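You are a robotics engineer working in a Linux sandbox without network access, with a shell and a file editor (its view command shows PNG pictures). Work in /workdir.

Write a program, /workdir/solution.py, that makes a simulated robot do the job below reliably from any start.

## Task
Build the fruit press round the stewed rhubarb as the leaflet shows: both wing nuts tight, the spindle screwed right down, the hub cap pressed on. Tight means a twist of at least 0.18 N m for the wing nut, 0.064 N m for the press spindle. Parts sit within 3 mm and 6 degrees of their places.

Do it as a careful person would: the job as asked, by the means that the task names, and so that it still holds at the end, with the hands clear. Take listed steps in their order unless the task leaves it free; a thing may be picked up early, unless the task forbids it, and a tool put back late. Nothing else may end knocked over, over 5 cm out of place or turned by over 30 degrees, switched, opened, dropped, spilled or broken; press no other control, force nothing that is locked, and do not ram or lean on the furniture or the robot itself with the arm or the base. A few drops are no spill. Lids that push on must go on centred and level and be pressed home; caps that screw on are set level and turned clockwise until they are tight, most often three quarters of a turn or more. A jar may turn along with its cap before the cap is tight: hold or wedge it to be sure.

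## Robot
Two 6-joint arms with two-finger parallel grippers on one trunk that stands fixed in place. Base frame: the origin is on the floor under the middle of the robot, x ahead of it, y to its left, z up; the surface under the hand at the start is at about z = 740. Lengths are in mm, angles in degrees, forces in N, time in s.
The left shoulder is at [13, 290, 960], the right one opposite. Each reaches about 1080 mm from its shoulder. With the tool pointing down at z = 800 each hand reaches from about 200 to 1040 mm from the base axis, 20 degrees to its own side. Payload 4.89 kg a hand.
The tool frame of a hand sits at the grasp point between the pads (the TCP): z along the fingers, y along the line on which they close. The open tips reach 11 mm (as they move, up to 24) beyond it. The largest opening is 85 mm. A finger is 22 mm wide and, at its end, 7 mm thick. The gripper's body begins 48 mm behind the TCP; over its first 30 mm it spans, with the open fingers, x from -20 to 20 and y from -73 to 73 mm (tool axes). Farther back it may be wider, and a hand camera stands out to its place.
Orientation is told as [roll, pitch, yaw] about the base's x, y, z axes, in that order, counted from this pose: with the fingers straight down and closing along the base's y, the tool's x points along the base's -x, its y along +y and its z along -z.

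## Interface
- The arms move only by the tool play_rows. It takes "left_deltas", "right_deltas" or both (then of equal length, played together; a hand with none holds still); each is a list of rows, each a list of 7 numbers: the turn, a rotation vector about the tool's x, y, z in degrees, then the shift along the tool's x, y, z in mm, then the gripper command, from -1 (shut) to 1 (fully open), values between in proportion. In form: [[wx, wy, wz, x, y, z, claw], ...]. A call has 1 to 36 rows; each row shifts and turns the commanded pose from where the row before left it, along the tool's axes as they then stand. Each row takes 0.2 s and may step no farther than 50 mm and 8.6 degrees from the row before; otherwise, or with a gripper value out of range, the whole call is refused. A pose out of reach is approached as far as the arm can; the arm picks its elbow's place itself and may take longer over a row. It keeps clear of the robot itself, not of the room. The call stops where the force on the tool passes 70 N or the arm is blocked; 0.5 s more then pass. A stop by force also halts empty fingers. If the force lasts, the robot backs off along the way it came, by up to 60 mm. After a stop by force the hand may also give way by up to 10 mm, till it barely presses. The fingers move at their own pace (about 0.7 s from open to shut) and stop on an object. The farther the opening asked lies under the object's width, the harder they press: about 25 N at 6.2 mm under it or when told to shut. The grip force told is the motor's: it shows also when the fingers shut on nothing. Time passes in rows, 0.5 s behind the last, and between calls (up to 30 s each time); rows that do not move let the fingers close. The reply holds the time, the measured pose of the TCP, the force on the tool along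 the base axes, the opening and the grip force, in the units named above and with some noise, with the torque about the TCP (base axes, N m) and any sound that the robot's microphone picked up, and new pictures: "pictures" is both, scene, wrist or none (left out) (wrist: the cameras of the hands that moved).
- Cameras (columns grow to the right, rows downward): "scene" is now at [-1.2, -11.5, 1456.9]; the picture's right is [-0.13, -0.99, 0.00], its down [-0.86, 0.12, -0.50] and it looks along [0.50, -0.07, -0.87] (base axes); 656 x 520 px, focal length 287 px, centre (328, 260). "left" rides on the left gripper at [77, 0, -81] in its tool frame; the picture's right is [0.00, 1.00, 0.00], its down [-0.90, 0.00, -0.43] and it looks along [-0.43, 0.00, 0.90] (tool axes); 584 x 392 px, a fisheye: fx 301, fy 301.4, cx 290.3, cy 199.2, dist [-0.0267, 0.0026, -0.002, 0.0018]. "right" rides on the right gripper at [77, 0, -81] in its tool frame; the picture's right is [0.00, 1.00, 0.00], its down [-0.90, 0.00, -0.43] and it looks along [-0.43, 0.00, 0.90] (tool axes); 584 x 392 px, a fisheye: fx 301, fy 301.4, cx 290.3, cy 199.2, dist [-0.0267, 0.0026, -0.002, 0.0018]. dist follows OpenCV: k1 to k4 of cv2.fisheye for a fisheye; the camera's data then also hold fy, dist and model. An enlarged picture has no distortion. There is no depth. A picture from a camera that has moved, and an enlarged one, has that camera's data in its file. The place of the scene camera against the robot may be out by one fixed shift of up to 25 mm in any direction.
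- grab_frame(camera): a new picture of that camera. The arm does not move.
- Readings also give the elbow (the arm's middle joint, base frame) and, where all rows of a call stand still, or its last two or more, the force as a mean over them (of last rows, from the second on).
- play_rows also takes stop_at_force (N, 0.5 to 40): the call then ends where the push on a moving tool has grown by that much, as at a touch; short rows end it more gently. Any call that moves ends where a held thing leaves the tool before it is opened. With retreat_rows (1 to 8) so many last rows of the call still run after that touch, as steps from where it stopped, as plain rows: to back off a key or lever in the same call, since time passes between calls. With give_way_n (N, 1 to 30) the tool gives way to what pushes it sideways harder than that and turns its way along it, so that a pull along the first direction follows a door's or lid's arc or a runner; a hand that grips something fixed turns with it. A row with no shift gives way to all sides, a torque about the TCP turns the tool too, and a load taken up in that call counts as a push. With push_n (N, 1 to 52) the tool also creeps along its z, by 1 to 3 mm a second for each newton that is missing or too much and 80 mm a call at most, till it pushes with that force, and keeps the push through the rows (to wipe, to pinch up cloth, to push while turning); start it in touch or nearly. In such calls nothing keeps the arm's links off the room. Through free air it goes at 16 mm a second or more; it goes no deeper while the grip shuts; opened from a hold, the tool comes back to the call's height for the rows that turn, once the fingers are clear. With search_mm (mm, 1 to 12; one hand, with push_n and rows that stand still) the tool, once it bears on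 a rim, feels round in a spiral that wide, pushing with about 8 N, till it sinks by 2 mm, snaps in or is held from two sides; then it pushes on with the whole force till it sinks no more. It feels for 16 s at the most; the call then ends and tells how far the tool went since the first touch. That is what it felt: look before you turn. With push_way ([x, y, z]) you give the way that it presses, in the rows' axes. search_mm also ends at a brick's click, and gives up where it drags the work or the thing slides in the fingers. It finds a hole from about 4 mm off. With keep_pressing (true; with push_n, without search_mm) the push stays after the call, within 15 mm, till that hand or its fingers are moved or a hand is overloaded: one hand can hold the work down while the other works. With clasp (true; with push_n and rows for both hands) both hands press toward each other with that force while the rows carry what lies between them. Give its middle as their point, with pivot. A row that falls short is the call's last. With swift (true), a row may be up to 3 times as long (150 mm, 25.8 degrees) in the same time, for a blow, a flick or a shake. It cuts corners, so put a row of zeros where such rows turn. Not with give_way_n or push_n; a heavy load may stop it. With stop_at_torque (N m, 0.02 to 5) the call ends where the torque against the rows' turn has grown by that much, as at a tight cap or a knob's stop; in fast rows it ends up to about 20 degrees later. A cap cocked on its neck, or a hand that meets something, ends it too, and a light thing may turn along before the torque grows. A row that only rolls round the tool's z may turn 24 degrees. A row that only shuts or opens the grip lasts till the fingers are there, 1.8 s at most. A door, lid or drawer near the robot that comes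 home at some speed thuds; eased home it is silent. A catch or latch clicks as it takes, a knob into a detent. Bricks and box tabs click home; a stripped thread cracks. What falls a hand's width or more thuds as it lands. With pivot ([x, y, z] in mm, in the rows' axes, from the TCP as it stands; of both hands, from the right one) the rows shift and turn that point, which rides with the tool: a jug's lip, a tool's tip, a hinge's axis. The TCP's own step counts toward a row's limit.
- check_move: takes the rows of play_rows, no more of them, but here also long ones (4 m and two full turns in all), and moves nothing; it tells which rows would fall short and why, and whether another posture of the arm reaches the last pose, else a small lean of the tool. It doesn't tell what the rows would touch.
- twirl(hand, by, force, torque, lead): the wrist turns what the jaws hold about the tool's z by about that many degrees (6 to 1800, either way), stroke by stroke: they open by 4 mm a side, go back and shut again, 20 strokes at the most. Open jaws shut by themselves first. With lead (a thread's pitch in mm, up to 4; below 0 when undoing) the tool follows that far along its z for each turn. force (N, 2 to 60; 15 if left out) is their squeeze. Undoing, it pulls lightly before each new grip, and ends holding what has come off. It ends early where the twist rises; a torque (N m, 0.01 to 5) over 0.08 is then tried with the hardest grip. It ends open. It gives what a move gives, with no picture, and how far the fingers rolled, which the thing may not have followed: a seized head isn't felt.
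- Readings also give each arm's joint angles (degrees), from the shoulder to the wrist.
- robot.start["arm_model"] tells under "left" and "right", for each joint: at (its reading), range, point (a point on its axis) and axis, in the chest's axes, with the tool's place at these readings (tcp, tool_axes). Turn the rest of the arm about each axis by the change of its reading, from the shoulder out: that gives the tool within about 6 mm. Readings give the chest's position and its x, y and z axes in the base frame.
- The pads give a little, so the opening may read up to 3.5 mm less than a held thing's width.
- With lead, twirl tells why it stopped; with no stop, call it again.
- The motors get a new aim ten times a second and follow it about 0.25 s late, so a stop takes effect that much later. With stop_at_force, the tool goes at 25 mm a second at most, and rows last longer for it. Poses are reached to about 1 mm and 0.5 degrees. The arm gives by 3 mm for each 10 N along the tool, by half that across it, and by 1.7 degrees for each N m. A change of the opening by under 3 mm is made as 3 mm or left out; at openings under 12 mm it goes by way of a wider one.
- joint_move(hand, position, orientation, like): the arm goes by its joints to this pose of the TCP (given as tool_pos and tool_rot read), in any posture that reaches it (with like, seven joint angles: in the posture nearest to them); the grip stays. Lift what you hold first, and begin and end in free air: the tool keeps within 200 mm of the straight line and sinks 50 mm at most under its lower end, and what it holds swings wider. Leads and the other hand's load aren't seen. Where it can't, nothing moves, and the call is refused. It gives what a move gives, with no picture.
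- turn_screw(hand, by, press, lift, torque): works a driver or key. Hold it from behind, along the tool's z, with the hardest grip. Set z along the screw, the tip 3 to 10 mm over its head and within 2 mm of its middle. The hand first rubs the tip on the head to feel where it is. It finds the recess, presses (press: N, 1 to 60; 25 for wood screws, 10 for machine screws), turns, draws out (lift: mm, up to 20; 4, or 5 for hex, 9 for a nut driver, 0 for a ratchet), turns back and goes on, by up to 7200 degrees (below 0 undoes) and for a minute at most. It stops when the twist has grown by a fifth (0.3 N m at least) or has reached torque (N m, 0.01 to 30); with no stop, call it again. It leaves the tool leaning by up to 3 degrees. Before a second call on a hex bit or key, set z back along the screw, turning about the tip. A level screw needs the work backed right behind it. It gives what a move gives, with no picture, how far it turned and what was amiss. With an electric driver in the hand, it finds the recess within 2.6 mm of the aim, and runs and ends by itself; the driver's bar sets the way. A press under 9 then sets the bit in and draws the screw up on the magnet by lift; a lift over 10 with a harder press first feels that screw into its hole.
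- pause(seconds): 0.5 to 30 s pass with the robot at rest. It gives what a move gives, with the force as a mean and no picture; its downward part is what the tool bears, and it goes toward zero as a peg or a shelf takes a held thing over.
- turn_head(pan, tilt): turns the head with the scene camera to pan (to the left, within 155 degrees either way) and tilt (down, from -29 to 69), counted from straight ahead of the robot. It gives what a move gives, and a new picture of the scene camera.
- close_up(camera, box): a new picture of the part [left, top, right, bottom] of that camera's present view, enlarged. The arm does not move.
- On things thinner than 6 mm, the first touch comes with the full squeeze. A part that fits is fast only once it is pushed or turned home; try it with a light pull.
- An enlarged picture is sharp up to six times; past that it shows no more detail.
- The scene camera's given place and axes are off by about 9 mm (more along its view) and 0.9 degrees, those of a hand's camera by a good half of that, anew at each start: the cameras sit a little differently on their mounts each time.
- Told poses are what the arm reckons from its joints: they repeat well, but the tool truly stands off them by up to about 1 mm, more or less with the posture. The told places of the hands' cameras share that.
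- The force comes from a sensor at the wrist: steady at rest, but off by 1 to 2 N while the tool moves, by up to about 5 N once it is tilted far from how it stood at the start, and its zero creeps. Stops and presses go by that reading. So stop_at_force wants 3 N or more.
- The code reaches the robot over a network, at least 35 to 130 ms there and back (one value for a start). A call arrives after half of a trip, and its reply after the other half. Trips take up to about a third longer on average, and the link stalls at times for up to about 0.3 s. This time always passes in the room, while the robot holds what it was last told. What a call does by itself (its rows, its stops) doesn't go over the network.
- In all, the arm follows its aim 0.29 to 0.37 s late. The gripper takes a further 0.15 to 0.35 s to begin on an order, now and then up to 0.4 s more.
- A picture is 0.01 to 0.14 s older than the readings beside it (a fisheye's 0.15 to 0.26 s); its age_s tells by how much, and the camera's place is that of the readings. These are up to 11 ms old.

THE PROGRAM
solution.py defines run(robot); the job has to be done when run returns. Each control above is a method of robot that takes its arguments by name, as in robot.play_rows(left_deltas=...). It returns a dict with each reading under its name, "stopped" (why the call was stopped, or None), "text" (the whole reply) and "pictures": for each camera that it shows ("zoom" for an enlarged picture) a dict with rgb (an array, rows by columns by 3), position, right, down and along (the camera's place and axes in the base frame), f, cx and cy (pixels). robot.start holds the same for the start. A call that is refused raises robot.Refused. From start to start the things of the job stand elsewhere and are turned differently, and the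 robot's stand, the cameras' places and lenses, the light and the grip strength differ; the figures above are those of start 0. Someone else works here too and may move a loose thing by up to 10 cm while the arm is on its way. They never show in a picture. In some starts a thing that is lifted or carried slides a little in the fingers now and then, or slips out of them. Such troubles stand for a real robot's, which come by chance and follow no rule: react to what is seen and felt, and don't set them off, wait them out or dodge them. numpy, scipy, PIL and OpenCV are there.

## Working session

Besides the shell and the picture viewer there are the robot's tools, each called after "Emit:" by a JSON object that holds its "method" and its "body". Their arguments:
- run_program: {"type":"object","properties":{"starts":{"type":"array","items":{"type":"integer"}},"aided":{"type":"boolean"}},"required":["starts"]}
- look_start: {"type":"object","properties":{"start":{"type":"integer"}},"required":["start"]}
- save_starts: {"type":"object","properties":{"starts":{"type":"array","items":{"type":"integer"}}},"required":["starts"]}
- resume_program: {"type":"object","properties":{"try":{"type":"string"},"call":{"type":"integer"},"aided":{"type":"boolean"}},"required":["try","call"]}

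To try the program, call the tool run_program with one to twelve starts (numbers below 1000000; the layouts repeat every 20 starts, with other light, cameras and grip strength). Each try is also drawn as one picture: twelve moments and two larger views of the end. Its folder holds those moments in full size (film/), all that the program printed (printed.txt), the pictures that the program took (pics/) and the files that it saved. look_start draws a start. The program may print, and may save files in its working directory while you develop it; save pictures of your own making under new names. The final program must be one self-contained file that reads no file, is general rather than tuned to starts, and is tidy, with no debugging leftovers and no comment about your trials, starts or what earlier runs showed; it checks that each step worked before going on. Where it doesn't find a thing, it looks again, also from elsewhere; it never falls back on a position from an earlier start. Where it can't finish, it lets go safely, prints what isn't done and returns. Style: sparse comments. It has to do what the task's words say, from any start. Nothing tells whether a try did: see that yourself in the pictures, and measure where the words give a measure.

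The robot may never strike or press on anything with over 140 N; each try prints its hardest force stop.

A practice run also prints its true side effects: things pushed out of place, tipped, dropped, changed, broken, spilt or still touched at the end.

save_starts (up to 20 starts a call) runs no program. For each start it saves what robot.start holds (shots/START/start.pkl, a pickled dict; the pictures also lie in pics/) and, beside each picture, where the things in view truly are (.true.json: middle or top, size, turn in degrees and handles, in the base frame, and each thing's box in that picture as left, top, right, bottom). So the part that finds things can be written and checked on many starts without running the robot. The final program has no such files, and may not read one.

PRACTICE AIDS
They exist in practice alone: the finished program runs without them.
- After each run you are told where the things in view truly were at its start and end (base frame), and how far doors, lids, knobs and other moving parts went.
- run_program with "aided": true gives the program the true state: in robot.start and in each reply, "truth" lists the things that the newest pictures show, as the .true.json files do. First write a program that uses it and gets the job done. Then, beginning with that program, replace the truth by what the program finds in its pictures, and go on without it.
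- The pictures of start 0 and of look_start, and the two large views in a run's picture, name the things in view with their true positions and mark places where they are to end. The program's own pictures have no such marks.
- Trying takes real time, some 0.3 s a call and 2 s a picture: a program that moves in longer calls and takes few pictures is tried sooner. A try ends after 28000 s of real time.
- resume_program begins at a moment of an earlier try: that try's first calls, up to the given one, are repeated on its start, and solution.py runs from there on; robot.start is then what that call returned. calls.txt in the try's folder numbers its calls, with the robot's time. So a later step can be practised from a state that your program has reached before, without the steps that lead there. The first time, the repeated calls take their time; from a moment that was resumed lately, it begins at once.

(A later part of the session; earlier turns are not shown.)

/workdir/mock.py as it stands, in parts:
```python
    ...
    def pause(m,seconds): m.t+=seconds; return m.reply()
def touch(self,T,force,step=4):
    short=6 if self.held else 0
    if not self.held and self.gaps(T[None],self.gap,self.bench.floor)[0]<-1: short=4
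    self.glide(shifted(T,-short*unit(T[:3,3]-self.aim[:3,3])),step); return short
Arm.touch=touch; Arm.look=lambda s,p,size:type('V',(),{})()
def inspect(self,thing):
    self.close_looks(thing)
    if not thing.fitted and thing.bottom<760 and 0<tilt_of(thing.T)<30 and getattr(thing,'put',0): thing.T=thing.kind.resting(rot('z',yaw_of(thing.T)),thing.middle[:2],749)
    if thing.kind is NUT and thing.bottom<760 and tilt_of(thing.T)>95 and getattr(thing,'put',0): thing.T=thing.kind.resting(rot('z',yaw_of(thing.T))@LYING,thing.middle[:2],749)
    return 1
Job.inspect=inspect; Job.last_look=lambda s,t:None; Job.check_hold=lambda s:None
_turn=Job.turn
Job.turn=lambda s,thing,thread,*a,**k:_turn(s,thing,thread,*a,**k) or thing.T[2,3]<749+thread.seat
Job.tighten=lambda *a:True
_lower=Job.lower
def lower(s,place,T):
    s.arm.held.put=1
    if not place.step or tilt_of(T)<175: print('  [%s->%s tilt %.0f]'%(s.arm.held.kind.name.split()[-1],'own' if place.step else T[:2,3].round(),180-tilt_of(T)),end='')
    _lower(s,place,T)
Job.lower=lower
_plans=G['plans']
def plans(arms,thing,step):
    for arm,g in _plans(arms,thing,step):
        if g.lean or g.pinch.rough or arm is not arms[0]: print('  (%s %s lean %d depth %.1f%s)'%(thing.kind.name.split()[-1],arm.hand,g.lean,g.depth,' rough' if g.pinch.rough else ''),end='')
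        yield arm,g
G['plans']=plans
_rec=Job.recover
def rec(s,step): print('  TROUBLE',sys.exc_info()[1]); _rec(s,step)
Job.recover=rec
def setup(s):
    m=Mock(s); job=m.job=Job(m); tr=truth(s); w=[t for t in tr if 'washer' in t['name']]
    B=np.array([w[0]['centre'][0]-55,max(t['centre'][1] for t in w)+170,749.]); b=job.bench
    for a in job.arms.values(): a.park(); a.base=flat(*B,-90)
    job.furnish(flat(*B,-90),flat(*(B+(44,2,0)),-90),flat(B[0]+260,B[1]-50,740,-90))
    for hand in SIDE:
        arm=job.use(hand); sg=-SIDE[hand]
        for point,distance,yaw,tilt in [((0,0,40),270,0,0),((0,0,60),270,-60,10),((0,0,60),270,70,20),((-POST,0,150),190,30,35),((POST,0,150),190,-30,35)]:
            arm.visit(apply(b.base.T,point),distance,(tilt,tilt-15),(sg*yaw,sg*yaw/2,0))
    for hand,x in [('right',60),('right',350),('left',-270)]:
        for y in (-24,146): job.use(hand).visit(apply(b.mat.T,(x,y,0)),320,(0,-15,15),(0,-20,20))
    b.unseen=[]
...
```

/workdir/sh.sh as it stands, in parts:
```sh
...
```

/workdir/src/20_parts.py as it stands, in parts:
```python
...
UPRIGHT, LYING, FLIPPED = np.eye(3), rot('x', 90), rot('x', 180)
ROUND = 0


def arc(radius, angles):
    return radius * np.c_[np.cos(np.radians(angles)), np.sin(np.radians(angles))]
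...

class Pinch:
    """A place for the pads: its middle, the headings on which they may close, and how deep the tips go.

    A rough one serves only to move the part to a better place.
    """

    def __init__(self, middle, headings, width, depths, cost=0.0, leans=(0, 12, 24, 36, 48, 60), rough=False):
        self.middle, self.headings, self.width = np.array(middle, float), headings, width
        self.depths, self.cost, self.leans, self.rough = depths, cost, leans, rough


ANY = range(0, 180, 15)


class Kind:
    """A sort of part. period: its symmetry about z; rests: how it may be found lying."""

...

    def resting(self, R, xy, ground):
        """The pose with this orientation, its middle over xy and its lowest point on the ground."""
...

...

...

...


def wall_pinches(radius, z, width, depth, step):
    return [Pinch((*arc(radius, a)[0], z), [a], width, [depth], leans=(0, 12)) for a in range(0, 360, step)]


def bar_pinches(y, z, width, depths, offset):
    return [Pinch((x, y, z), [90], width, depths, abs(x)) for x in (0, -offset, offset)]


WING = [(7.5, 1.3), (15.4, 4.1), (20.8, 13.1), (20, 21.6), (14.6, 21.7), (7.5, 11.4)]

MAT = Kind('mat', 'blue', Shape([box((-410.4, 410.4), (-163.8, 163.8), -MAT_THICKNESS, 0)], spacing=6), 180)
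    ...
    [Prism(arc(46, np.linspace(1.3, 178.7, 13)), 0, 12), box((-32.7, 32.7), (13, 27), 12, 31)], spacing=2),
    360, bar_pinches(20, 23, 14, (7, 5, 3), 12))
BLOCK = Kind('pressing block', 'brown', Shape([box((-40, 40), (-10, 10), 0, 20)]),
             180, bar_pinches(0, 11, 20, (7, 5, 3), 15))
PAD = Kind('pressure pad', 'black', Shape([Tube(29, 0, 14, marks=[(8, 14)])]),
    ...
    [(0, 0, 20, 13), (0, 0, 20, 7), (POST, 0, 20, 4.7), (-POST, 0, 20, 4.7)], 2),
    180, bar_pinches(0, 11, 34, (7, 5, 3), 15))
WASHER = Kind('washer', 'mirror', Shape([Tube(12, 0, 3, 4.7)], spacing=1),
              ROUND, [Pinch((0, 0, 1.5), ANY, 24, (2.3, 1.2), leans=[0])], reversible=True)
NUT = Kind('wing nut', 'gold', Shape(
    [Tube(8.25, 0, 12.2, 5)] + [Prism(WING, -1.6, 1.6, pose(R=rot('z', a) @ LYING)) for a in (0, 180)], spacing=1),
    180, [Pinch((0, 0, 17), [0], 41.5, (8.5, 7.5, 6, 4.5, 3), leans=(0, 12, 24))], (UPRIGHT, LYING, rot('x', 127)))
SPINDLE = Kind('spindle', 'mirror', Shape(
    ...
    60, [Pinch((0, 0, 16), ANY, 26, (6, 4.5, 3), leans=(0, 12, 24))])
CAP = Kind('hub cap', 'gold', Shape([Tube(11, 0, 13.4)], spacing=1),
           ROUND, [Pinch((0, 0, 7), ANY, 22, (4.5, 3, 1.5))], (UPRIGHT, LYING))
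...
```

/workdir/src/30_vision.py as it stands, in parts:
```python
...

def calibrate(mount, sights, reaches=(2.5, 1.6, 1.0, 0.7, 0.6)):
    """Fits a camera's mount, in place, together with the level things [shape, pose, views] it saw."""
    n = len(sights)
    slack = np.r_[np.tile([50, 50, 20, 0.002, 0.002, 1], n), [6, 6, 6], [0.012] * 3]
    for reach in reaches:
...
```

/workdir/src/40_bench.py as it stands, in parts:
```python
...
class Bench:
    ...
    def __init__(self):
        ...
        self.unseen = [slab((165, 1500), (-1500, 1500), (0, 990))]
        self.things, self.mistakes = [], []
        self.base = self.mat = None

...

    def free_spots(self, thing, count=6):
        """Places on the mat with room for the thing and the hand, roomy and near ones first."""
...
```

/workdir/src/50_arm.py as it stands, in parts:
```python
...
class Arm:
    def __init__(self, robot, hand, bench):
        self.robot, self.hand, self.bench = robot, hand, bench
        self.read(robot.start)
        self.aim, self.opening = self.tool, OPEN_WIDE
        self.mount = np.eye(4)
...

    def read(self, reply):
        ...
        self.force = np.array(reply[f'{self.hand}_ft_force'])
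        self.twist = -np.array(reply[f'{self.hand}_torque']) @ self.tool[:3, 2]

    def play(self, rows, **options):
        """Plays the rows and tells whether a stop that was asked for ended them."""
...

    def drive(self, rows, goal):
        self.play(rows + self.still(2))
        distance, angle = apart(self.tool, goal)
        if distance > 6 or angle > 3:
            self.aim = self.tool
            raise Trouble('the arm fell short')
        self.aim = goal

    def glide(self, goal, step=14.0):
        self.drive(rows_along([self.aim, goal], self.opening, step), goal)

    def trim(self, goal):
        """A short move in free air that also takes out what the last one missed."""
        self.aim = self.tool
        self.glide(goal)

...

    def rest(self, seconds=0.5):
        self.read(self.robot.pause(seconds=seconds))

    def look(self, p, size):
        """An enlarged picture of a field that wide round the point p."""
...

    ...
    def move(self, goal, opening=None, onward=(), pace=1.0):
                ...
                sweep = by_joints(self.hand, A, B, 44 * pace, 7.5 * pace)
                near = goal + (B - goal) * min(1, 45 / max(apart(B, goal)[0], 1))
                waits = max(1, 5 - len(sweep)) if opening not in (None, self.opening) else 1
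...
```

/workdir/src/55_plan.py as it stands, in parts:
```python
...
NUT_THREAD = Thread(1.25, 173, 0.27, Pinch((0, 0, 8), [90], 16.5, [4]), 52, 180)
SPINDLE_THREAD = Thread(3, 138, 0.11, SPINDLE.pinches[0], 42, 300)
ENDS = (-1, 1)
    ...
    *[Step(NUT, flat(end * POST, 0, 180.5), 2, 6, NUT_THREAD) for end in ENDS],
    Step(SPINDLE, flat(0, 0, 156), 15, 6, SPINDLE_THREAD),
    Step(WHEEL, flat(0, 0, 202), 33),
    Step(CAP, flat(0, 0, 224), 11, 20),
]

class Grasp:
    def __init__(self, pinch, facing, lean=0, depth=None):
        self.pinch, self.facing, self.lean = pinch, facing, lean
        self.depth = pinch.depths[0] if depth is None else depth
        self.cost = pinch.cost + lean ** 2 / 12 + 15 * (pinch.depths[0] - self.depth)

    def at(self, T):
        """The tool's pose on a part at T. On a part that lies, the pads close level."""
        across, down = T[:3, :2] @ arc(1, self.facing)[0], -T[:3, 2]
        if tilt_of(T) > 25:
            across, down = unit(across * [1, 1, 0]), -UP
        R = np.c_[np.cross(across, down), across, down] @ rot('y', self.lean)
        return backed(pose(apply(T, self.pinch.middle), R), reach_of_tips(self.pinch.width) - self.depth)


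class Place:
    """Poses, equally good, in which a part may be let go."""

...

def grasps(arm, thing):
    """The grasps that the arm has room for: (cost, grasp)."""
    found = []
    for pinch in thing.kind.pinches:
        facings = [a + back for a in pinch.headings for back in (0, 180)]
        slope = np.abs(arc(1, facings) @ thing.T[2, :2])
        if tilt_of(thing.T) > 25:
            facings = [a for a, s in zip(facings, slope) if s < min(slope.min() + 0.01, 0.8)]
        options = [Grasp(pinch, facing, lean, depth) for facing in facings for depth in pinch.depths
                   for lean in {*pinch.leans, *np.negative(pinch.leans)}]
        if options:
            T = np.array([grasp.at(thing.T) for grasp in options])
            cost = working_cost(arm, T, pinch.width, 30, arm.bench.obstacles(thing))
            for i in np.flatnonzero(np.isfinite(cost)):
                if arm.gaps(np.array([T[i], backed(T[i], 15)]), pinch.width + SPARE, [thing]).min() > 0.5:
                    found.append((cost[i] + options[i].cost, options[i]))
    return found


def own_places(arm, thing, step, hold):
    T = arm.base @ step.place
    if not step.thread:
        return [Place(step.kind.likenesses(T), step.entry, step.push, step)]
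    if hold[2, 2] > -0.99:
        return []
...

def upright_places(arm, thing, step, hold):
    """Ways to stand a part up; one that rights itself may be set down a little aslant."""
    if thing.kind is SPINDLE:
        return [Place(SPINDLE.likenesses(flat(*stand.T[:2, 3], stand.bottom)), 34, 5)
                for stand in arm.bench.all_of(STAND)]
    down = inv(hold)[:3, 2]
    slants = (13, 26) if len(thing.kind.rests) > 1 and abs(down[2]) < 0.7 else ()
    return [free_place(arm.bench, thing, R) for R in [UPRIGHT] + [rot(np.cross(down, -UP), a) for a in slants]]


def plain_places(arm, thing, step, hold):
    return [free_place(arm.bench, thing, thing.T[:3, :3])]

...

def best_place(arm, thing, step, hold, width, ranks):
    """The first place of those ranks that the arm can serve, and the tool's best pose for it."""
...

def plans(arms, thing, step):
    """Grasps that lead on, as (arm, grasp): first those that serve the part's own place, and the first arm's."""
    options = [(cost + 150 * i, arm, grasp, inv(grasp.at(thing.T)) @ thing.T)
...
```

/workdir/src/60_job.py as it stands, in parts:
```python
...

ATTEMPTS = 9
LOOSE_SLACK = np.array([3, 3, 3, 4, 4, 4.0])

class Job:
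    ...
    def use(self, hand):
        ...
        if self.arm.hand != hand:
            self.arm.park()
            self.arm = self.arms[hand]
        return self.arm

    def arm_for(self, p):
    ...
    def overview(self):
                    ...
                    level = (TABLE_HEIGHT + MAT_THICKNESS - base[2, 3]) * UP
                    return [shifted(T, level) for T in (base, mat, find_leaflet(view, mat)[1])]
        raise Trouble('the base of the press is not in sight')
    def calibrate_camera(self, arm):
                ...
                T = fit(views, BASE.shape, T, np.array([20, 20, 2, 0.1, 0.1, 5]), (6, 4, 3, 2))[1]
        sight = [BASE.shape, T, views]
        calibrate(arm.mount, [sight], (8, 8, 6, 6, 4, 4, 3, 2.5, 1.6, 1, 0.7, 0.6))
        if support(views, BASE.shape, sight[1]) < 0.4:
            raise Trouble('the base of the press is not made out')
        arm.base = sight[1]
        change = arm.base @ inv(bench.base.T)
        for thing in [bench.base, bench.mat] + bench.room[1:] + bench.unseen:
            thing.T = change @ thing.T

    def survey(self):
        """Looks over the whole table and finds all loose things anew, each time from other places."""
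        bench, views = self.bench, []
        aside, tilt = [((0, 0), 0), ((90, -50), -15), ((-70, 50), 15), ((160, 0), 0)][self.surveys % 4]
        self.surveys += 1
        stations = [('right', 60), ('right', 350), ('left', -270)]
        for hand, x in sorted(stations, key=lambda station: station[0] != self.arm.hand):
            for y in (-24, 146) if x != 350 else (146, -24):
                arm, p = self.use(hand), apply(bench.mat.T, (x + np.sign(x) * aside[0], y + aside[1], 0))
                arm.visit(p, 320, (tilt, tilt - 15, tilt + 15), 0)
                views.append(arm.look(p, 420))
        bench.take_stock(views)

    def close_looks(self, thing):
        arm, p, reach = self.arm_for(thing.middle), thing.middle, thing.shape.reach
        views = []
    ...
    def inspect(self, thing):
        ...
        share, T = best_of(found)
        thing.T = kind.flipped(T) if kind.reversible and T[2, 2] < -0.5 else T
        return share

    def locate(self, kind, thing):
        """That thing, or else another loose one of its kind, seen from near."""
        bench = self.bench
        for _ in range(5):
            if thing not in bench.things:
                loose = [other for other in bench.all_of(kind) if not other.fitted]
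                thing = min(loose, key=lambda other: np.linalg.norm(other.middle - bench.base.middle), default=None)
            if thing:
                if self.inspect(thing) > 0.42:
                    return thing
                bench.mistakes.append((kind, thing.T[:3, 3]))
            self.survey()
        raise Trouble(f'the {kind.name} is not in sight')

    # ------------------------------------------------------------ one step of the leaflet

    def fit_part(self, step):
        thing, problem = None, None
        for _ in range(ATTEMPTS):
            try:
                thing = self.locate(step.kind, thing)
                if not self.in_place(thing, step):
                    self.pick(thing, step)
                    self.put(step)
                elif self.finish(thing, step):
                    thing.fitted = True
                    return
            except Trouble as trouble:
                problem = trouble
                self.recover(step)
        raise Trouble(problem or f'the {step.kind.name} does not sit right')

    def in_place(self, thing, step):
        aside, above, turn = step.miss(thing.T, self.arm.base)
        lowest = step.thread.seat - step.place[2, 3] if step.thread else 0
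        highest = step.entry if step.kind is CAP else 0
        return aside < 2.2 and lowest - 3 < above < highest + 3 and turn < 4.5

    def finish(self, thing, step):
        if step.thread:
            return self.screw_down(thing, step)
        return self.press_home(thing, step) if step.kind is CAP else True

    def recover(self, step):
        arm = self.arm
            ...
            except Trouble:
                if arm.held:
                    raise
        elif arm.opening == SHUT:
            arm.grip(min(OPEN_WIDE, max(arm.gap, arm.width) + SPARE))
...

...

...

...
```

View /workdir/pics/m.png

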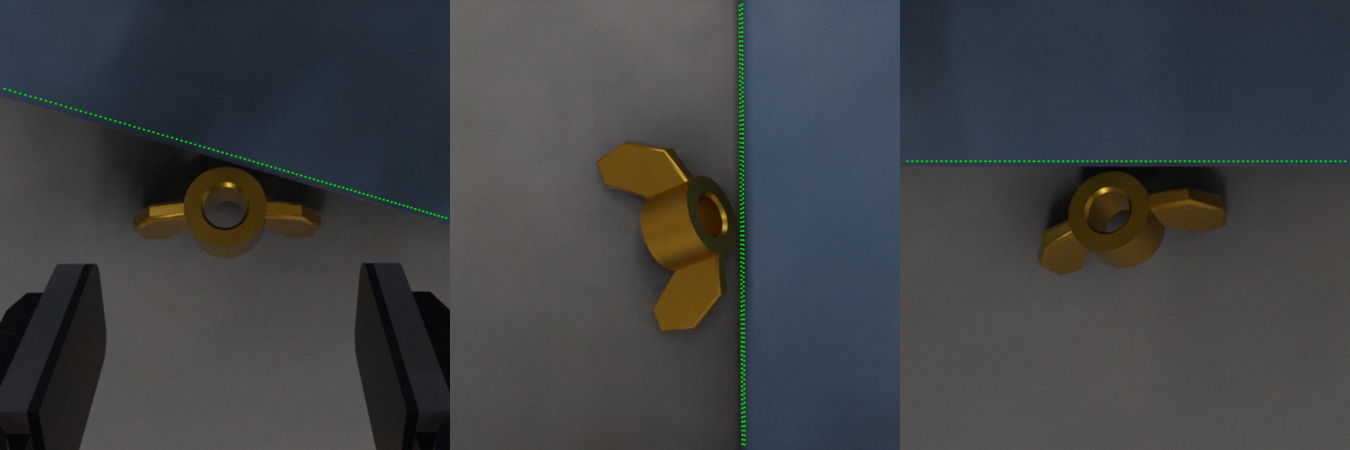

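```bash
cd /workdir && cat > ed.py <<'E'
def sub(f,a,b):
    import glob; f=glob.glob('/workdir/src/%s*.py'%f)[0]
    s=open(f).read(); assert s.count(a)==1,(f,a[:60],s.count(a)); open(f,'w').write(s.replace(a,b))
def between(f,a,b,new):
    """replace from the start of a up to (not including) b"""
    import glob; f=glob.glob('/workdir/src/%s*.py'%f)[0]
    s=open(f).read(); assert s.count(a)==1,(f,a[:60],s.count(a)); i=s.index(a); j=s.index(b,i+len(a)) if b else len(s); open(f,'w').write(s[:i]+new+s[j:])
E
python3 - <<'E'
from ed import *
# ---- parts
between('20','class Pinch:','ANY = range','''class Pinch:
    """A place for the pads: its middle, the headings on which they may close, and how deep the tips go.

    The pads may lean and stand aside by the amounts given. A rough pinch serves only to move the part.
    """

    def __init__(self, middle, headings, width, depths, cost=0.0, leans=LEANS, asides=(0, 4, 7), rough=False):
        self.middle, self.headings, self.width = np.array(middle, float), headings, width
        self.depths, self.cost, self.rough = depths, cost, rough
        self.leans, self.asides = ({*values, *np.negative(values)} for values in (leans, asides))


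''')
sub('20',"ROUND = 0\n","ROUND = 0\nANY = range(0, 180, 15)\nLEANS = (0, 12, 24, 36, 48, 60)\n")
sub('20',"ANY = range(0, 180, 15)\n\n\nclass Kind","class Kind")
between('20','def wall_pinches','WING =','''def wall_pinches(radius, z, width, depth, step):
    return [Pinch((*arc(radius, a)[0], z), [a], width, [depth], 0, (0, 12), [0]) for a in range(0, 360, step)]


def bar_pinches(y, z, width, offset):
    return [Pinch((x, y, z), [90], width, (7, 5, 3, 1), abs(x), asides=[0]) for x in (0, -offset, offset)] + [
        Pinch((0, y, z + 3), [90], width, [3], 30, LEANS[2:], [7])]


''')
sub('20',"bar_pinches(20, 23, 14, (7, 5, 3), 12)","bar_pinches(20, 23, 14, 12)")
sub('20',"bar_pinches(0, 11, 20, (7, 5, 3), 15)","bar_pinches(0, 11, 20, 15)")
sub('20',"bar_pinches(0, 11, 34, (7, 5, 3), 15)","bar_pinches(0, 11, 34, 15)")
sub('20',"(2.3, 1.2), leans=[0])]","(3, 1.3), leans=[0])]")
between('20',"    180, [Pinch((0, 0, 17), [0], 41.5","CAP = Kind",'''    180, [Pinch((0, 0, 17), [0], 41.5, (8, 7, 6, 5, 4, 3, 2, 1.3), 0, [0], (0, 2, 4)),
          Pinch((0, 0, 14), [0], 41.5, (5, 3.5, 2), 40, LEANS[:4], rough=True)], (UPRIGHT, LYING, rot('x', 123)))
SPINDLE = Kind('spindle', 'mirror', Shape(
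    [Tube(3.9, 0, 14.5), Tube(5.3, 14.5, 49.6), Tube(15.1, 49.6, 65.8), Tube(4.9, 65.8, 94.8)], spacing=1),
    ROUND, [Pinch((0, 0, 58), ANY, 30, (7, 5, 3), asides=(0, 4)),
            Pinch((0, 0, 35), ANY, 13, (6, 4), 20, (0, 24), (0, 4), True),
            Pinch((0, 0, 80), ANY, 10, (6, 4), 40, (0, 24), (0, 4), True)], (UPRIGHT, LYING))
WHEEL = Kind('hand wheel', 'black', Shape(
    [Tube(13, 0, 21.7, 5.3), Ring(37.8, 4.9, 4.7)]
    + [box((13, 33.2), (-2.75, 2.75), 2.3, 7.6, spun(a)) for a in range(0, 360, 60)]),
    60, [Pinch((0, 0, 16), ANY, 26, (5, 3.5), leans=LEANS[:3])])
''')
# ---- calibration with felt height
sub('30','def calibrate(mount, sights, reaches=(2.5, 1.6, 1.0, 0.7, 0.6)):','def calibrate(mount, sights, reaches, height_slack):')
sub('30',"np.tile([50, 50, 20, 0.002","np.tile([50, 50, height_slack, 0.002")
# ---- arm
between('50','    def drive(self','    def glide','''    def drive(self, rows, goal):
        """Plays rows that should end at the goal, and makes up for what they miss."""
        for _ in range(3):
            self.play(rows + self.still(2))
            distance, angle = apart(self.tool, goal)
            if distance < 2.5 and angle < 1.3:
                self.aim = goal
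                return
            self.aim = self.tool
            if distance > 35 or angle > 10 or np.linalg.norm(self.force) > 15:
                break
            rows = rows_along([self.aim, goal], self.opening, 10)
        raise Trouble('the arm fell short')

''')
between('50',"                near = goal + (B - goal)","                return True",'''                waits = max(0, 3 - len(sweep)) if opening not in (None, self.opening) else 0
                self.opening = opening or self.opening
                self.drive(rows + rows_along([A, *sweep], self.opening, 48 * pace) + self.still(waits), B)
                if B is not goal:
                    near = goal + (B - goal) * min(1, 45 / apart(B, goal)[0])
                    rows = rows_along([B, near], self.opening, 48 * pace)
                    self.drive(rows + rows_along([near, goal], self.opening, 15), goal)
''')
sub('50',"        self.twist = -np.array(reply[f'{self.hand}_torque']) @ self.tool[:3, 2]\n","        self.twist = -np.array(reply[f'{self.hand}_torque']) @ self.tool[:3, 2]\n        self.snapped |= 'snap' in reply.get('text', '')\n")
sub('50',"        self.read(robot.start)\n","        self.snapped = False\n        self.read(robot.start)\n")
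between('50',"    def rest(self","    def look",'''    def steady_twist(self, count):
        """The mean of that many readings of the clockwise torque that the tool exerts at rest."""
        total = 0
        for _ in range(count):
            self.read(self.robot.pause(seconds=0.5))
            total += self.twist
        return total / count

''')
# ---- bench
sub('40',"self.things, self.mistakes = [], []","self.things, self.mistakes, self.misgrips = [], [], []")
between('40',"    def free_spots",None,'''    def seated(self, thing):
        """The thing's pose, set level and down on its ground where it nearly is so."""
        T, tilt = thing.T, tilt_of(thing.T)
        if 0 < tilt < min(6, 180 / thing.shape.reach):
            T = turned(T, tilt, thing.middle, np.cross(T[:3, 2], UP))
        grounds = self.floor + (self.all_of(REST) if thing.kind is WASHER else [])
        P = apply(T, thing.shape.cloud)
        lowest = min(top.distance(P + 3 * UP).min() for top in grounds) - 3
        return shifted(T, -lowest * UP) if abs(lowest) < 2.5 else thing.T

    def neighbours(self, thing, reach):
        """The loose things within reach of this one, the nearest first."""
        P = apply(thing.T, thing.shape.cloud)
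        gaps = {other: other.distance(P).min() for other in self.others(thing) if not other.fitted}
        return sorted((other for other in gaps if gaps[other] < reach), key=gaps.get)

    def lying_on(self, thing):
        P = np.vstack([apply(thing.T, thing.shape.cloud) + rise * UP for rise in (3, 8, 15)])
        return [other for other in self.neighbours(thing, 15)
                if other.middle[2] > thing.middle[2] and other.distance(P).min() < -1.5]

    def free_spots(self, thing, count=10):
        """Places on the mat with room for the thing and the hand, roomy and near ones first."""
        local, limit = grid(400, 20), MAT.shape.corners.max(0)[:2] - thing.shape.reach - 10
        spots = apply(self.mat.T, local[np.all(np.abs(local[:, :2]) < limit, 1)])
        room = clearance(spots[:, None] + 5 * UP, thing.shape.reach, self.obstacles(thing))
        cramped = sum((400 - np.linalg.norm((spots - arm_base(hand))[:, :2], axis=1)).clip(0) for hand in SIDE)
        found = []
        for i in np.argsort(np.linalg.norm(spots - thing.middle, axis=1) + 3 * cramped - 8 * room):
            if room[i] > 12 and len(found) < count and all(np.linalg.norm(spots[i] - p) > 45 for p in found):
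                found.append(spots[i])
        return found
''')
# ---- plan
sub('55',"Thread(3, 138, 0.11, SPINDLE.pinches[0], 42, 300)","Thread(3.9, 139, 0.11, SPINDLE.pinches[0], 42, 300)")
sub('55',"flat(0, 0, 156), 15, 6","flat(0, 0, 155.5), 15, 6")
sub('55',"Step(WHEEL, flat(0, 0, 202), 33)","Step(WHEEL, flat(0, 0, 205), 30)")
sub('55',"Step(CAP, flat(0, 0, 224), 11, 20)","Step(CAP, flat(0, 0, 227), 8, 15)")
between('55',"class Grasp:","class Place",'''class Grasp:
    def __init__(self, pinch, facing, lean=0, depth=None, aside=0):
        self.pinch, self.facing, self.lean, self.aside = pinch, facing, lean, aside
        self.depth = pinch.depths[0] if depth is None else depth
        self.cost = pinch.cost + lean ** 2 / 12 + 15 * (pinch.depths[0] - self.depth) + aside ** 2

    def at(self, T):
        """The tool's pose on a part at T. On a part that lies, the pads close level, below its lower side."""
        across, down, depth = T[:3, :2] @ arc(1, self.facing)[0], -T[:3, 2], self.depth
        if T[2, 2] < 0.9:
            depth += abs(across[2]) * self.pinch.width / 2 * (self.pinch.headings is not ANY)
            across, down = unit(across * [1, 1, 0]), -UP
        R = np.c_[np.cross(across, down), across, down] @ rot('y', self.lean)
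        return pose(apply(T, self.pinch.middle), R) @ pose((self.aside, 0, depth - reach_of_tips(self.pinch.width)))


''')
between('55',"def grasps(arm","def own_places",'''def grasps(arm, thing):
    """The best grasp that the arm has room for at each pinch, facing and lean: (cost, grasp)."""
    bench, found = arm.bench, {}
    things = bench.obstacles(thing) + [bench.mat] * int(thing.bottom < bench.level - 4)
    for pinch in thing.kind.pinches:
        facings = [a + back for a in pinch.headings for back in (0, 180)]
        slope = np.abs(arc(1, facings) @ thing.T[2, :2])
        if thing.T[2, 2] < 0.9:
            facings = [a for a, s in zip(facings, slope) if s < min(slope.min() + 0.01, 0.8)]
        options = [Grasp(pinch, *x) for x in itertools.product(facings, pinch.leans, pinch.depths, pinch.asides)]
        T = np.array([grasp.at(thing.T) for grasp in options]).reshape(-1, 4, 4)
        cost = working_cost(arm, T, pinch.width, 30, things) + [grasp.cost for grasp in options]
        for back in 0, 15:
            fine = np.isfinite(cost)
            cost[fine] += np.where(arm.gaps(backed(T[fine], back), pinch.width + SPARE, [thing]) > 0.5, 0, np.inf)
        for failed in bench.misgrips:
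            alike = np.abs(np.sum(T[:, :3, 1:3] * failed[:3, 1:3], 1)).min(1) > 0.985
            cost += 150 * (alike & (np.linalg.norm(T[:, :3, 3] - failed[:3, 3], axis=1) < 3))
        for i in np.argsort(cost)[:np.isfinite(cost).sum()]:
            found.setdefault((pinch, options[i].facing, options[i].lean), (cost[i], options[i]))
    return found.values()


''')
between('55',"def upright_places","def plain_places",'''def upright_places(arm, thing, step, hold):
    """Ways to stand a part up. One that rights itself may go down aslant, one on its head goes on its side."""
    if thing.kind is SPINDLE:
        return [Place(SPINDLE.likenesses(flat(*stand.T[:2, 3], stand.bottom)), 34, 5)
                for stand in arm.bench.all_of(STAND)]
    down = inv(hold)[:3, 2]
    slants = (13, 26) if len(thing.kind.rests) > 1 and abs(down[2]) < 0.7 else ()
    slants += (90, 100) if len(thing.kind.rests) > 2 and down[2] > 0.35 else ()
    return (free_place(arm.bench, thing, R) for R in [UPRIGHT] + [rot(np.cross(down, -UP), a) for a in slants])


''')
between('55',"def best_place",None,'''def leeway(thing, hold):
    """How far over its place a part may be let go: more where the tips stand out under it."""
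    return 2.5 + 2 * (thing.kind is WASHER)


def best_place(arm, thing, step, hold, width, ranks):
    """The first place of those ranks that the arm can serve, and the tool's best pose for it."""
    for place in (place for rank in ranks for place in rank(arm, thing, step, hold) if len(place.poses)):
        T = place.poses @ inv(hold)
        cost = working_cost(arm, shifted(T, thing.kind.drop * UP), width, place.entry + 15, arm.bench.obstacles(thing))
        if np.isfinite(cost.min()):
            return place, T[cost.argmin()]
    return None, None


def plans(arms, thing, step, ranks):
    """Grasps that lead on, as (arm, grasp): first those that serve a higher rank, and the first arm's."""
    options = [(cost + 150 * i, arm, grasp, inv(grasp.at(thing.T)) @ thing.T)
               for i, arm in enumerate(arms) for cost, grasp in grasps(arm, thing)]

    def with_slant(option):
        along = option[3][2, 2]
        return option[0] + np.degrees(np.arccos(min(1, abs(along) if thing.kind.reversible else -along))) ** 2 / 24

    for rank in ranks:
        allowance = dict.fromkeys(arms, 60)
        for _, arm, grasp, hold in sorted(options, key=with_slant if rank is own_places else lambda option: option[0]):
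            if allowance[arm] > 0 and (rank is plain_places or not grasp.pinch.rough):
                allowance[arm] -= 1
                if best_place(arm, thing, step, hold, grasp.pinch.width, [rank])[0]:
                    allowance[arm] -= 15
                    yield arm, grasp
''')
between('55',"def leeway","def best_place","")
between('20','''    """A sort of part.''',"    def resting",'''    """A sort of part. period: its symmetry about z; rests: how it may be found lying; drop: how far it may fall."""

    def __init__(self, name, colour, shape, period=ROUND, pinches=(), rests=(UPRIGHT,), reversible=False, drop=2.5):
        self.name, self.colour, self.shape, self.period = name, colour, shape, period
        self.pinches, self.rests, self.reversible, self.drop = pinches, rests, reversible, drop

''')
sub('20',"leans=[0])], reversible=True)","leans=[0])], reversible=True, drop=4.5)")
# ---- job
between('60',"        sight = [BASE.shape, T, views]","        if support(views, BASE",'''        sight = [BASE.shape, T, views]
        calibrate(arm.mount, [sight], (8, 8, 6, 6, 4, 4, 3, 2.5, 1.6, 1), 20)
        sight[1][2, 3] = self.feel_plate(sight[1]) - PLATE_TOP
        calibrate(arm.mount, [sight], (2.5, 1.6, 1, 0.7, 0.6), 0.001)
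''')
sub('60',"            thing.T = change @ thing.T\n",'''            thing.T = change @ thing.T

    def feel_plate(self, base):
        """The height of the base's plate, by touch."""
        arm, opening = self.arm, 30
        middle = apply(base, (0, 0, PLATE_TOP))
        for yaw in 0, 15, -15, 30, -30:
            T = backed(pose(middle, rot('z', yaw + 90) @ DOWN), reach_of_tips(opening))
            if arm.move(backed(T, 45), opening, [T]):
                arm.trim(backed(T, 15))
                if abs(arm.touch(backed(T, -8), 3.5, 2.5) - 8) < 6:
                    tips = [(x, y, reach_of_tips(opening)) for x in (-11, 11) for y in (-22, 22)]
                    height = apply(arm.tool, tips)[:, 2].min()
                    arm.glide(backed(arm.aim, 40))
                    return height
        return middle[2]
''')
sub('60',"return [shifted(T, level) for T in (base, mat, find_leaflet(view, mat)[1])]","""leaflet = shifted(find_leaflet(view, mat)[1], level)
                    return shifted(base, level), flat(*mat[:2, 3], (base[:3, 3] + level)[2], yaw_of(mat)), leaflet""")
between('60',"        thing.T = kind.flipped(T) if kind.reversible","    def locate",'''        thing.T = kind.flipped(T) if kind.reversible and T[2, 2] < -0.5 else T
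        for other in self.bench.neighbours(thing, 22):
            part, T = fit(among(views, self.bench.others(other)), other.shape, other.T, np.array([2, 2, 1, 1, 1, 2.0]))
            other.T = T if part > 0.55 else other.T
        return share

''')
between('60',"    def fit_part","    def in_place",'''    def fit_part(self, step):
        thing, problem = None, None
        for _ in range(ATTEMPTS):
            try:
                thing = self.locate(step.kind, thing)
                if not self.in_place(thing, step):
                    self.bring(thing, step)
                elif self.finish(thing, step):
                    thing.fitted = True
                    return
            except Trouble as trouble:
                problem = trouble
                self.recover()
        raise Trouble(problem or f'the {step.kind.name} does not sit right')

    def bring(self, thing, step):
        """Takes the part one move nearer to its place, or else clears away a neighbour that hinders it."""
        for other in self.bench.lying_on(thing) + [thing] + self.bench.neighbours(thing, 60):
            ranks = RANKS if other is thing else RANKS[1:]
            if other is thing or (other.kind.pinches and self.inspect(other) > SURE):
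                if self.pick(other, step, ranks):
                    return self.put(step, ranks)
        raise Trouble(f'there is no way to grip the {thing.kind.name}')

''')
sub('60',"if self.inspect(thing) > 0.42:","if self.inspect(thing) > SURE:")
sub('60',"ATTEMPTS = 9\n","ATTEMPTS = 12\nSURE = 0.45\n")
between('60',"    def recover(self","    def last_look",'''    def recover(self):
        arm = self.arm
        if arm.held and self.still_holds():
            try:
                self.lift()
                self.put(None, RANKS[1:])
            except Trouble:
                if arm.held and self.still_holds():
                    raise
        if arm.opening == SHUT:
            arm.grip(min(OPEN_WIDE, max(arm.gap, arm.width) + SPARE))

    def pick(self, thing, step, ranks):
        """Grips and lifts the part; tells whether there was a way to."""
        thing.T = self.bench.seated(thing)
        for arm, grasp in plans(sorted(self.arms.values(), key=lambda arm: arm is not self.arm), thing, step, ranks):
            T, width = grasp.at(thing.T), grasp.pinch.width
            top = apply(inv(T) @ thing.T, thing.shape.corners)[:, 2].min()
            standoff = np.clip(reach_of_tips(width) - top + 8, 20, 45)
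            if self.use(arm.hand).move(backed(T, standoff), width + SPARE, [T, shifted(T, 30 * UP)]):
                break
        else:
            return False
        self.last_look(thing)
        T = grasp.at(thing.T)
        arm.trim(backed(T, standoff - 3))
        if not (self.reach_round(T, width) and self.close_on(thing, width)):
            self.bench.misgrips.append(T)
            arm.glide(backed(arm.aim, 25))
            raise Trouble(f'the fingers missed the {thing.kind.name}')
        hold = inv(arm.tool) @ thing.T
        arm.held, arm.hold = thing, shifted(hold, (0, -apply(hold, grasp.pinch.middle)[1], 0))
        self.lift()
        self.check_hold()
        if apply(arm.hold, grasp.pinch.middle)[2] - apply(hold, grasp.pinch.middle)[2] > 6:
            self.set_down()
            raise Trouble(f'the {thing.kind.name} slid in the fingers')
        return True

    def reach_round(self, T, width):
        """Lowers the open fingers to T. Near the ground they feel for it, and leave room for their swing."""
        arm = self.arm
        arm.aim = arm.tool
        if arm.gaps(T[None], width, self.bench.floor)[0] > 1.4:
            return arm.touch(T, 3.5) < 2.5
        if arm.touch(backed(T, -4), 3.5) > 6.5:
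            return False
        arm.glide(shifted(arm.aim, (reach_of_tips(width) - reach_of_tips(arm.gap) + 0.4) * UP))
        return True

    def close_on(self, thing, width):
        arm = self.arm
        arm.width = width
        for opening in (width + 3, width - 2.5) if thing.kind is NUT else ():
            arm.grip(opening)
        arm.grip(SHUT)
        if max(width - 4.5, 2) < arm.gap < width + 3.5:
            return True
        arm.grip(min(OPEN_WIDE, max(arm.gap, width) + SPARE))
        return False

''')
between('60',"        for _ in range(5):\n            self.check_hold()","    def lower",'''        for _ in range(5):
            place, T = best_place(arm, thing, step, arm.hold, arm.width, ranks)
            if place is None:
                raise Trouble(f'there is no room to set the {thing.kind.name} down')
            over = shifted(T, (place.entry + 16) * UP)
            if np.all(np.array(apart(arm.aim, over)) < (5, 4)):
                break
            if not arm.move(over, onward=[T], pace=0.5 if thing.kind is BASKET else 1.0):
                raise Trouble(f'there is no way to the place of the {thing.kind.name}')
            self.check_hold()
        else:
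            raise Trouble(f'the {thing.kind.name} keeps shifting in the fingers')
        self.lower(place, T)
        if place.step and step.thread:
            self.start_thread(step)
        self.let_go()

    def let_go(self):
        arm = self.arm
        arm.held.T, arm.held = arm.tool @ arm.hold, None
        arm.grip(arm.width + SPARE)
        arm.glide(backed(arm.aim, 35))

    def set_down(self):
        """Lowers what is held onto whatever lies under it."""
        arm = self.arm
        arm.aim = arm.tool
        arm.touch(shifted(arm.aim, (TABLE_HEIGHT - arm.aim[2, 3]) * UP), 4)
        self.let_go()

''')
sub('60',"if short < 3.5 or (place.step and place.step.kind is CAP and short < place.entry):","if short < arm.held.kind.drop + 1:")
sub('60','''        arm.aim = arm.tool
        top = arm.aim
        arm.glide(shifted(top, 4.5 * UP), 2.5)
        if cocked or arm.force[2] > -5:
            raise Trouble(f'the {step.kind.name} did not catch its thread')
        arm.glide(shifted(top, 1.2 * UP))
''','''        top = arm.tool
        path = [top, shifted(top, 4.5 * UP), shifted(top, 1.2 * UP)]
        arm.play(rows_along(path[:2], SHUT, 2.5) + arm.still(2))
        arm.aim = arm.tool
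        if cocked or arm.force[2] > -5:
            raise Trouble(f'the {step.kind.name} did not catch its thread')
        arm.play(rows_along(path[1:], SHUT) + arm.still(2))
        arm.aim = arm.tool
''')
sub('60',"        arm.rest()\n        zero = arm.twist\n","        zero = (arm.twist + 2 * arm.steady_twist(2)) / 3\n")
sub('60',"            arm.rest()\n            if arm.twist - zero > thread.torque:\n","            if all(arm.steady_twist(count) - zero > thread.torque for count in (1, 2)):\n")
sub('60',"self.inspect(thing) > 0.35 and abs","self.inspect(thing) > SURE and abs")
sub('60',"arm.play(arm.still(10), push_n=50)","arm.play(arm.still(14), push_n=52)")
sub('60',"return self.inspect(cap) > 0.35 and step.miss(cap.T, arm.base)[1] < 2","return self.inspect(cap) > SURE and step.miss(cap.T, arm.base)[1] < (2.5 if arm.snapped else 1)")
between('60',"        if arm.held:\n            arm.aim = arm.tool\n","        arm.park()\n\n\ndef run","        if arm.held:\n            self.set_down()\n")
sub('90',"def plans(arms, thing, step):\n    for arm, g in _plans(arms, thing, step):","def plans(arms, thing, step, ranks):\n    for arm, g in _plans(arms, thing, step, ranks):")
sub('90',"'depth', g.depth,","'depth', g.depth, 'aside', g.aside, thing.kind.name,")
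sub('90',"'recover', 'lift', 'locate')","'recover', 'set_down')")
E
sed -n '/def lower/,/def start_thread/p' src/60_job.py | head -5; cat dev.py
```

```text
    def lower(self, place, T):
        arm = self.arm
        for height in (9, 3):
            arm.trim(shifted(T, (place.entry + height) * UP))
        for search_width in (4, 0):
import glob,pickle,sys,os
import numpy as np, cv2
np.set_printoptions(precision=2,suppress=True,linewidth=170)
def load(*names):
    g={}
    for f in sorted(glob.glob('/workdir/src/[0-9]*.py')):
        if not names or any(os.path.basename(f).startswith(n) for n in names): exec(compile(open(f).read(),f,'exec'),g)
    return g
def overlay(view,items,color=(0,255,0)):
    im=view.rgb[...,::-1].copy()
    for shape,T in items:
        _,uv,_,_=view.outline(shape,T)
        for u in uv: cv2.circle(im,(int(round(u[0]*8)),int(round(u[1]*8))),6,color,-1,cv2.LINE_AA,3)
    return im
def sheet(ims,path,cols=3,w=500):
    ims=[cv2.resize(i,(w,int(i.shape[0]*w/i.shape[1])),interpolation=cv2.INTER_AREA) for i in ims]
    h=max(i.shape[0] for i in ims); ims=[np.pad(i,((0,h-i.shape[0]),(0,0),(0,0))) for i in ims]
    while len(ims)%cols: ims.append(np.zeros_like(ims[0]))
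    cv2.imwrite(path,np.vstack([np.hstack(ims[i:i+cols]) for i in range(0,len(ims),cols)]))
```

```bash
cd /workdir && (OMP_NUM_THREADS=1 python3 t_survey.py '016_start5[0-4]' > /tmp/a.txt 2>&1 & OMP_NUM_THREADS=1 python3 t_survey.py '016_start5[5-9]' > /tmp/b.txt 2>&1; wait; cat /tmp/a.txt /tmp/b.txt | cut -c1-200)
python3 - <<'E'
s=open('/workdir/mock.py').read()
i=s.index('def touch(self'); 
new='''def touch(self,T,force,step=4):
    short=6 if self.held else 0
    if not self.held and self.gaps(T[None],self.gap,self.bench.floor)[0]<-1: short=4
    self.glide(shifted(T,-short*unit(T[:3,3]-self.aim[:3,3])),step); return short
Arm.touch=touch; Arm.look=lambda s,p,size:type('V',(),{})()
def inspect(self,thing):
    self.close_looks(thing); t=tilt_of(thing.T)
    if not thing.fitted and thing.bottom<760 and getattr(thing,'put',0) and thing.kind is not SPINDLE:
        R=rot('z',yaw_of(thing.T)) if t<40 else thing.T[:3,:3] if thing.kind is not NUT or t>110 else rot('z',yaw_of(thing.T))@LYING
        thing.T=thing.kind.resting(R,thing.middle[:2],749)
    if thing.kind.reversible and thing.T[2,2]<-0.5: thing.T=thing.kind.flipped(thing.T)
    return 1
Job.inspect=inspect; Job.last_look=lambda s,t:None; Job.check_hold=lambda s:None
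_turn=Job.turn
Job.turn=lambda s,thing,thread,*a,**k:_turn(s,thing,thread,*a,**k) or thing.T[2,3]<749+thread.seat
Job.tighten=lambda *a:True
_lower=Job.lower
def lower(s,place,T):
    s.arm.held.put=1
    if not place.step or tilt_of(T)<175: print(' [%s->%s tilt %.0f]'%(s.arm.held.kind.name.split()[-1],'own' if place.step else T[:2,3].round(),180-tilt_of(T)),end='')
    _lower(s,place,T)
Job.lower=lower
_plans=G['plans']
def plans(arms,thing,step,ranks):
    for arm,g in _plans(arms,thing,step,ranks):
        if g.lean or g.pinch.rough or arm is not arms[0] or g.aside: print(' (%s %s l%d d%.1f a%d%s)'%(thing.kind.name.split()[-1],arm.hand[0],g.lean,g.depth,g.aside,' rough' if g.pinch.rough else ''),end='')
        yield arm,g
G['plans']=plans
_rec=Job.recover
def rec(s): print(' TROUBLE',sys.exc_info()[1],end=';'); _rec(s)
Job.recover=rec
KINDS={k.name:k for k in [*KIT,BASE]}
def setup(s):
    m=Mock(s); job=m.job=Job(m); tr=truth(s); b=job.bench; S=pickle.load(open('states/%d.pkl'%s,'rb')); B=S['things'][0][1]; B[2,3]=749; M=S['mat']; M[2,3]=749
    for a in job.arms.values(): a.park(); a.base=B
    job.furnish(B,M,S['room'][1]); b.unseen=[]
    for n,T,_ in S['things'][1:]:
        th=Thing(KINDS[n],T); c=[np.array(t['centre']) for t in tr if NAME[t['name']] is th.kind]
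        if c: d=min(c,key=lambda p:np.linalg.norm(p-th.middle))-th.middle; th.T=shifted(T,d+(0,0,0.4))
        if th.kind in (REST,STAND,CAP): th.T=shifted(th.T,(b.ground(th.middle[:2])-th.bottom)*UP)
        th.T=b.seated(th); b.things.append(th)
    return m,job
if __name__=='__main__':
  for s in map(int,sys.argv[1:]):
    t0=time.time(); m,job=setup(s); print(s,end='')
    try: job.assemble(); job.leave()
    except Trouble as e: print('FAILED',e)
    print('\\n   done',job.done,'sim %.0f calls %d cpu %.0f'%(m.t,m.calls,time.time()-t0),flush=True)
'''
open('/workdir/mock.py','w').write(s[:i]+new)
E
ls states; export OMP_NUM_THREADS=1; (timeout 280 python3 mock.py 0 2 > /tmp/a.txt 2>&1 & timeout 280 python3 mock.py 1 3 > /tmp/b.txt 2>&1; wait; cat /tmp/a.txt /tmp/b.txt | cut -c1-900)
```

```text
50 [] [] 44s
51 ['spindle off 19 at [ 455. -222.  770.]'] ['cap 0.58/0.37', 'rest 0.25/0.43'] 42s
52 [] ['cap 0.64/0.53'] 42s
53 [] ['beam 0.67/0.51', 'washer 0.66/0.52'] 42s
54 ['spacer collar off 554 at [224. 138. 752.]'] ['beam 0.64/0.40', 'spindle 0.43/0.32', 'collar 0.40/0.43'] 42s
55 [] ['washer 0.62/0.46', 'collar 0.49/0.34'] 42s
56 [] ['spindle 0.40/0.29', 'collar 0.33/0.39', 'rest 0.32/0.25'] 42s
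57 [] ['collar 0.57/0.43'] 43s
58 [] ['beam 0.81/0.54', 'collar 0.49/0.33'] 43s
59 [] ['collar 0.61/0.51'] 42s
0.pkl
1.pkl
10.pkl
11.pkl
12.pkl
13.pkl
14.pkl
15.pkl
16.pkl
17.pkl
18.pkl
19.pkl
2.pkl
3.pkl
4.pkl
5.pkl
6.pkl
7.pkl
8.pkl
9.pkl
0 (board l l12 d7.0 a0) [board->own tilt 12] (block l l0 d7.0 a0) (pad r l12 d4.5 a0) [pad->own tilt 12] (collar r l-12 d7.0 a0) [collar->own tilt 12] (collar r l24 d7.0 a0) [collar->own tilt 24] (washer r l0 d3.0 a4) (nut r l0 d8.0 a4) [nut->[ 424. -425.] tilt 63] [nut->[ 331. -428.] tilt 68] (nut l l0 d8.0 a0) (nut l l0 d8.0 a0) (nut r l-12 d5.0 a0 rough) [nut->[ 328. -422.] tilt 12] (nut l l0 d8.0 a0) (nut l l0 d8.0 a0) (nut r l-12 d5.0 a0 rough) [nut->[ 328. -422.] tilt 12] (nut l l0 d8.0 a0) (nut l l0 d8.0 a0) (nut r l-12 d5.0 a0 rough) [nut->[ 328. -422.] tilt 12] (nut l l0 d8.0 a0) (nut l l0 d8.0 a0) (nut r l-12 d5.0 a0 rough) [nut->[ 328. -422.] tilt 12] (nut l l0 d8.0 a0) (nut l l0 d8.0 a0) (nut r l-12 d5.0 a0 rough) [nut->[ 328. -422.] tilt 12] (nut l l0 d8.0 a0) (nut l l0 d8.0 a0) (nut r l-12 d5.0 a0 rough) [nut->[ 328. -422.] tilt 12] (nut l l0 d8.0 a0) (nut l l0 d8.0 a0) (nu

   done 13 sim 1188 calls 692 cpu 66
2 (board l l12 d7.0 a0) [board->own tilt 12] (block l l12 d7.0 a0) [block->own tilt 12] (collar r l-24 d7.0 a0) [collar->own tilt 24] (collar r l-24 d7.0 a0) [collar->own tilt 24] (nut l l0 d8.0 a0) [nut->[505. 137.] tilt 65] TROUBLE there is no way to grip the wing nut; TROUBLE there is no way to grip the wing nut; TROUBLE there is no way to grip the wing nut; TROUBLE there is no way to grip the wing nut; TROUBLE there is no way to grip the wing nut; TROUBLE there is no way to grip the wing nut; TROUBLE there is no way to grip the wing nut; TROUBLE there is no way to grip the wing nut; TROUBLE there is no way to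 grip the wing nut; TROUBLE there is no way to grip the wing nut; TROUBLE there is no way to grip the wing nut; TROUBLE there is no way to grip the wing nut;FAILED there is no way to grip the wing nut

   done 13 sim 895 calls 481 cpu 31
1 [nut->[ 412. -267.] tilt 62] (nut r l0 d4.0 a-2) [nut->[ 467. -414.] tilt 33] [nut->[ 372. -308.] tilt 64] (spindle r l0 d6.0 a0 rough) [spindle->[ 372. -248.] tilt 0] (spindle r l-12 d7.0 a0) [spindle->[ 600. -252.] tilt 80]
   done 17 sim 1259 calls 738 cpu 45
3 [nut->[ 626. -250.] tilt 63] (nut r l-12 d5.0 a0 rough) [nut->[ 586. -263.] tilt 12] [nut->[ 606. -253.] tilt 61] (nut r l-12 d5.0 a0 rough) [nut->[ 586. -263.] tilt 12] (spindle r l24 d5.0 a-4) [spindle->[ 780. -251.] tilt 68]
   done 17 sim 1255 calls 741 cpu 41
```

```bash
cd /workdir && cat > t_plan.py <<'E'
from mock import *
def why(job,kind,only=False):
    b=job.bench
    for th in b.all_of(kind):
        P=apply(th.T,th.shape.cloud); g={h:grasps(arm,th) for h,arm in job.arms.items()}
        if only and any(x.lean==0 and not x.pinch.rough for _,x in g['right']): continue
        print(' ',kind.name.split()[-1],th.middle.round(),'tilt %.0f yaw %.0f bottom %.1f'%(tilt_of(th.T),yaw_of(th.T),th.bottom),'mat %.0f'%b.mat.distance(P).min() if th.bottom<745 else '',[(o.kind.name.split()[-1],round(o.distance(P).min())) for o in b.others(th)+b.room if o.distance(P).min()<20],
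              {h[0]:sorted({(int(x.lean),'r'*x.pinch.rough) for _,x in v})[:5] for h,v in g.items()})
if __name__=='__main__':
  for s in range(20):
    m,job=setup(s); print(s,end='')
    b=job.bench; order=[st.kind for st in STEPS]; k=G[sys.argv[1]]
    b.things=[t for t in b.things if t.kind not in order[:order.index(k)]]
    why(job,k,True)
E
OMP_NUM_THREADS=1 python3 t_plan.py NUT | cut -c1-220
```

```text
0  nut [ 361. -373.  757.] tilt 94 yaw 44 bottom 749.1  [('nut', -1)] {'l': [(-12, 'r'), (12, 'r')], 'r': [(-36, 'r'), (36, 'r')]}
12  nut [ 279. -248.  759.] tilt 91 yaw -12 bottom 750.8  [] {'l': [(-36, 'r'), (-24, 'r'), (-12, 'r'), (0, ''), (0, 'r')], 'r': [(-12, 'r'), (12, 'r'), (24, 'r')]}
  nut [ 292. -431.  748.] tilt 92 yaw 79 bottom 740.2 mat -2 [] {'l': [], 'r': []}
34  nut [ 516. -491.  748.] tilt 92 yaw -163 bottom 740.1 mat -4 [] {'l': [], 'r': []}
56  nut [ 533. -397.  748.] tilt 90 yaw -114 bottom 740.0 mat 7 [] {'l': [], 'r': []}
7  nut [ 341. -444.  748.] tilt 90 yaw -90 bottom 740.0 mat 7 [] {'l': [], 'r': []}
8  nut [ 550. -443.  748.] tilt 91 yaw -109 bottom 740.0 mat 3 [] {'l': [], 'r': []}
9  nut [ 461. -547.  748.] tilt 90 yaw 85 bottom 740.0 mat 7 [] {'l': [], 'r': []}
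10  nut [ 417. -425.  748.] tilt 90 yaw 157 bottom 740.2 mat -3 [] {'l': [], 'r': []}
11  nut [ 289. -414.  758.] tilt 89 yaw -73 bottom 749.5  [] {'l': [(-36, 'r'), (-24, 'r'), (-12, 'r'), (0, ''), (0, 'r')], 'r': [(-36, 'r'), (-24, 'r'), (24, 'r'), (36, 'r')]}
121314  nut [ 381. -533.  749.] tilt 127 yaw 17 bottom 740.6 mat 1 [] {'l': [], 'r': [(-12, 'r'), (0, 'r'), (12, 'r')]}
151617  nut [ 591. -316.  759.] tilt 90 yaw 87 bottom 750.9  [('spindle', 5), ('rest', 13)] {'l': [(-12, 'r'), (0, 'r'), (12, 'r')], 'r': [(-24, 'r'), (-12, 'r'), (0, 'r'), (12, 'r')]}
1819  nut [ 452. -485.  749.] tilt 90 yaw 32 bottom 740.8 mat 2 [] {'l': [], 'r': [(-36, 'r'), (36, 'r')]}
```

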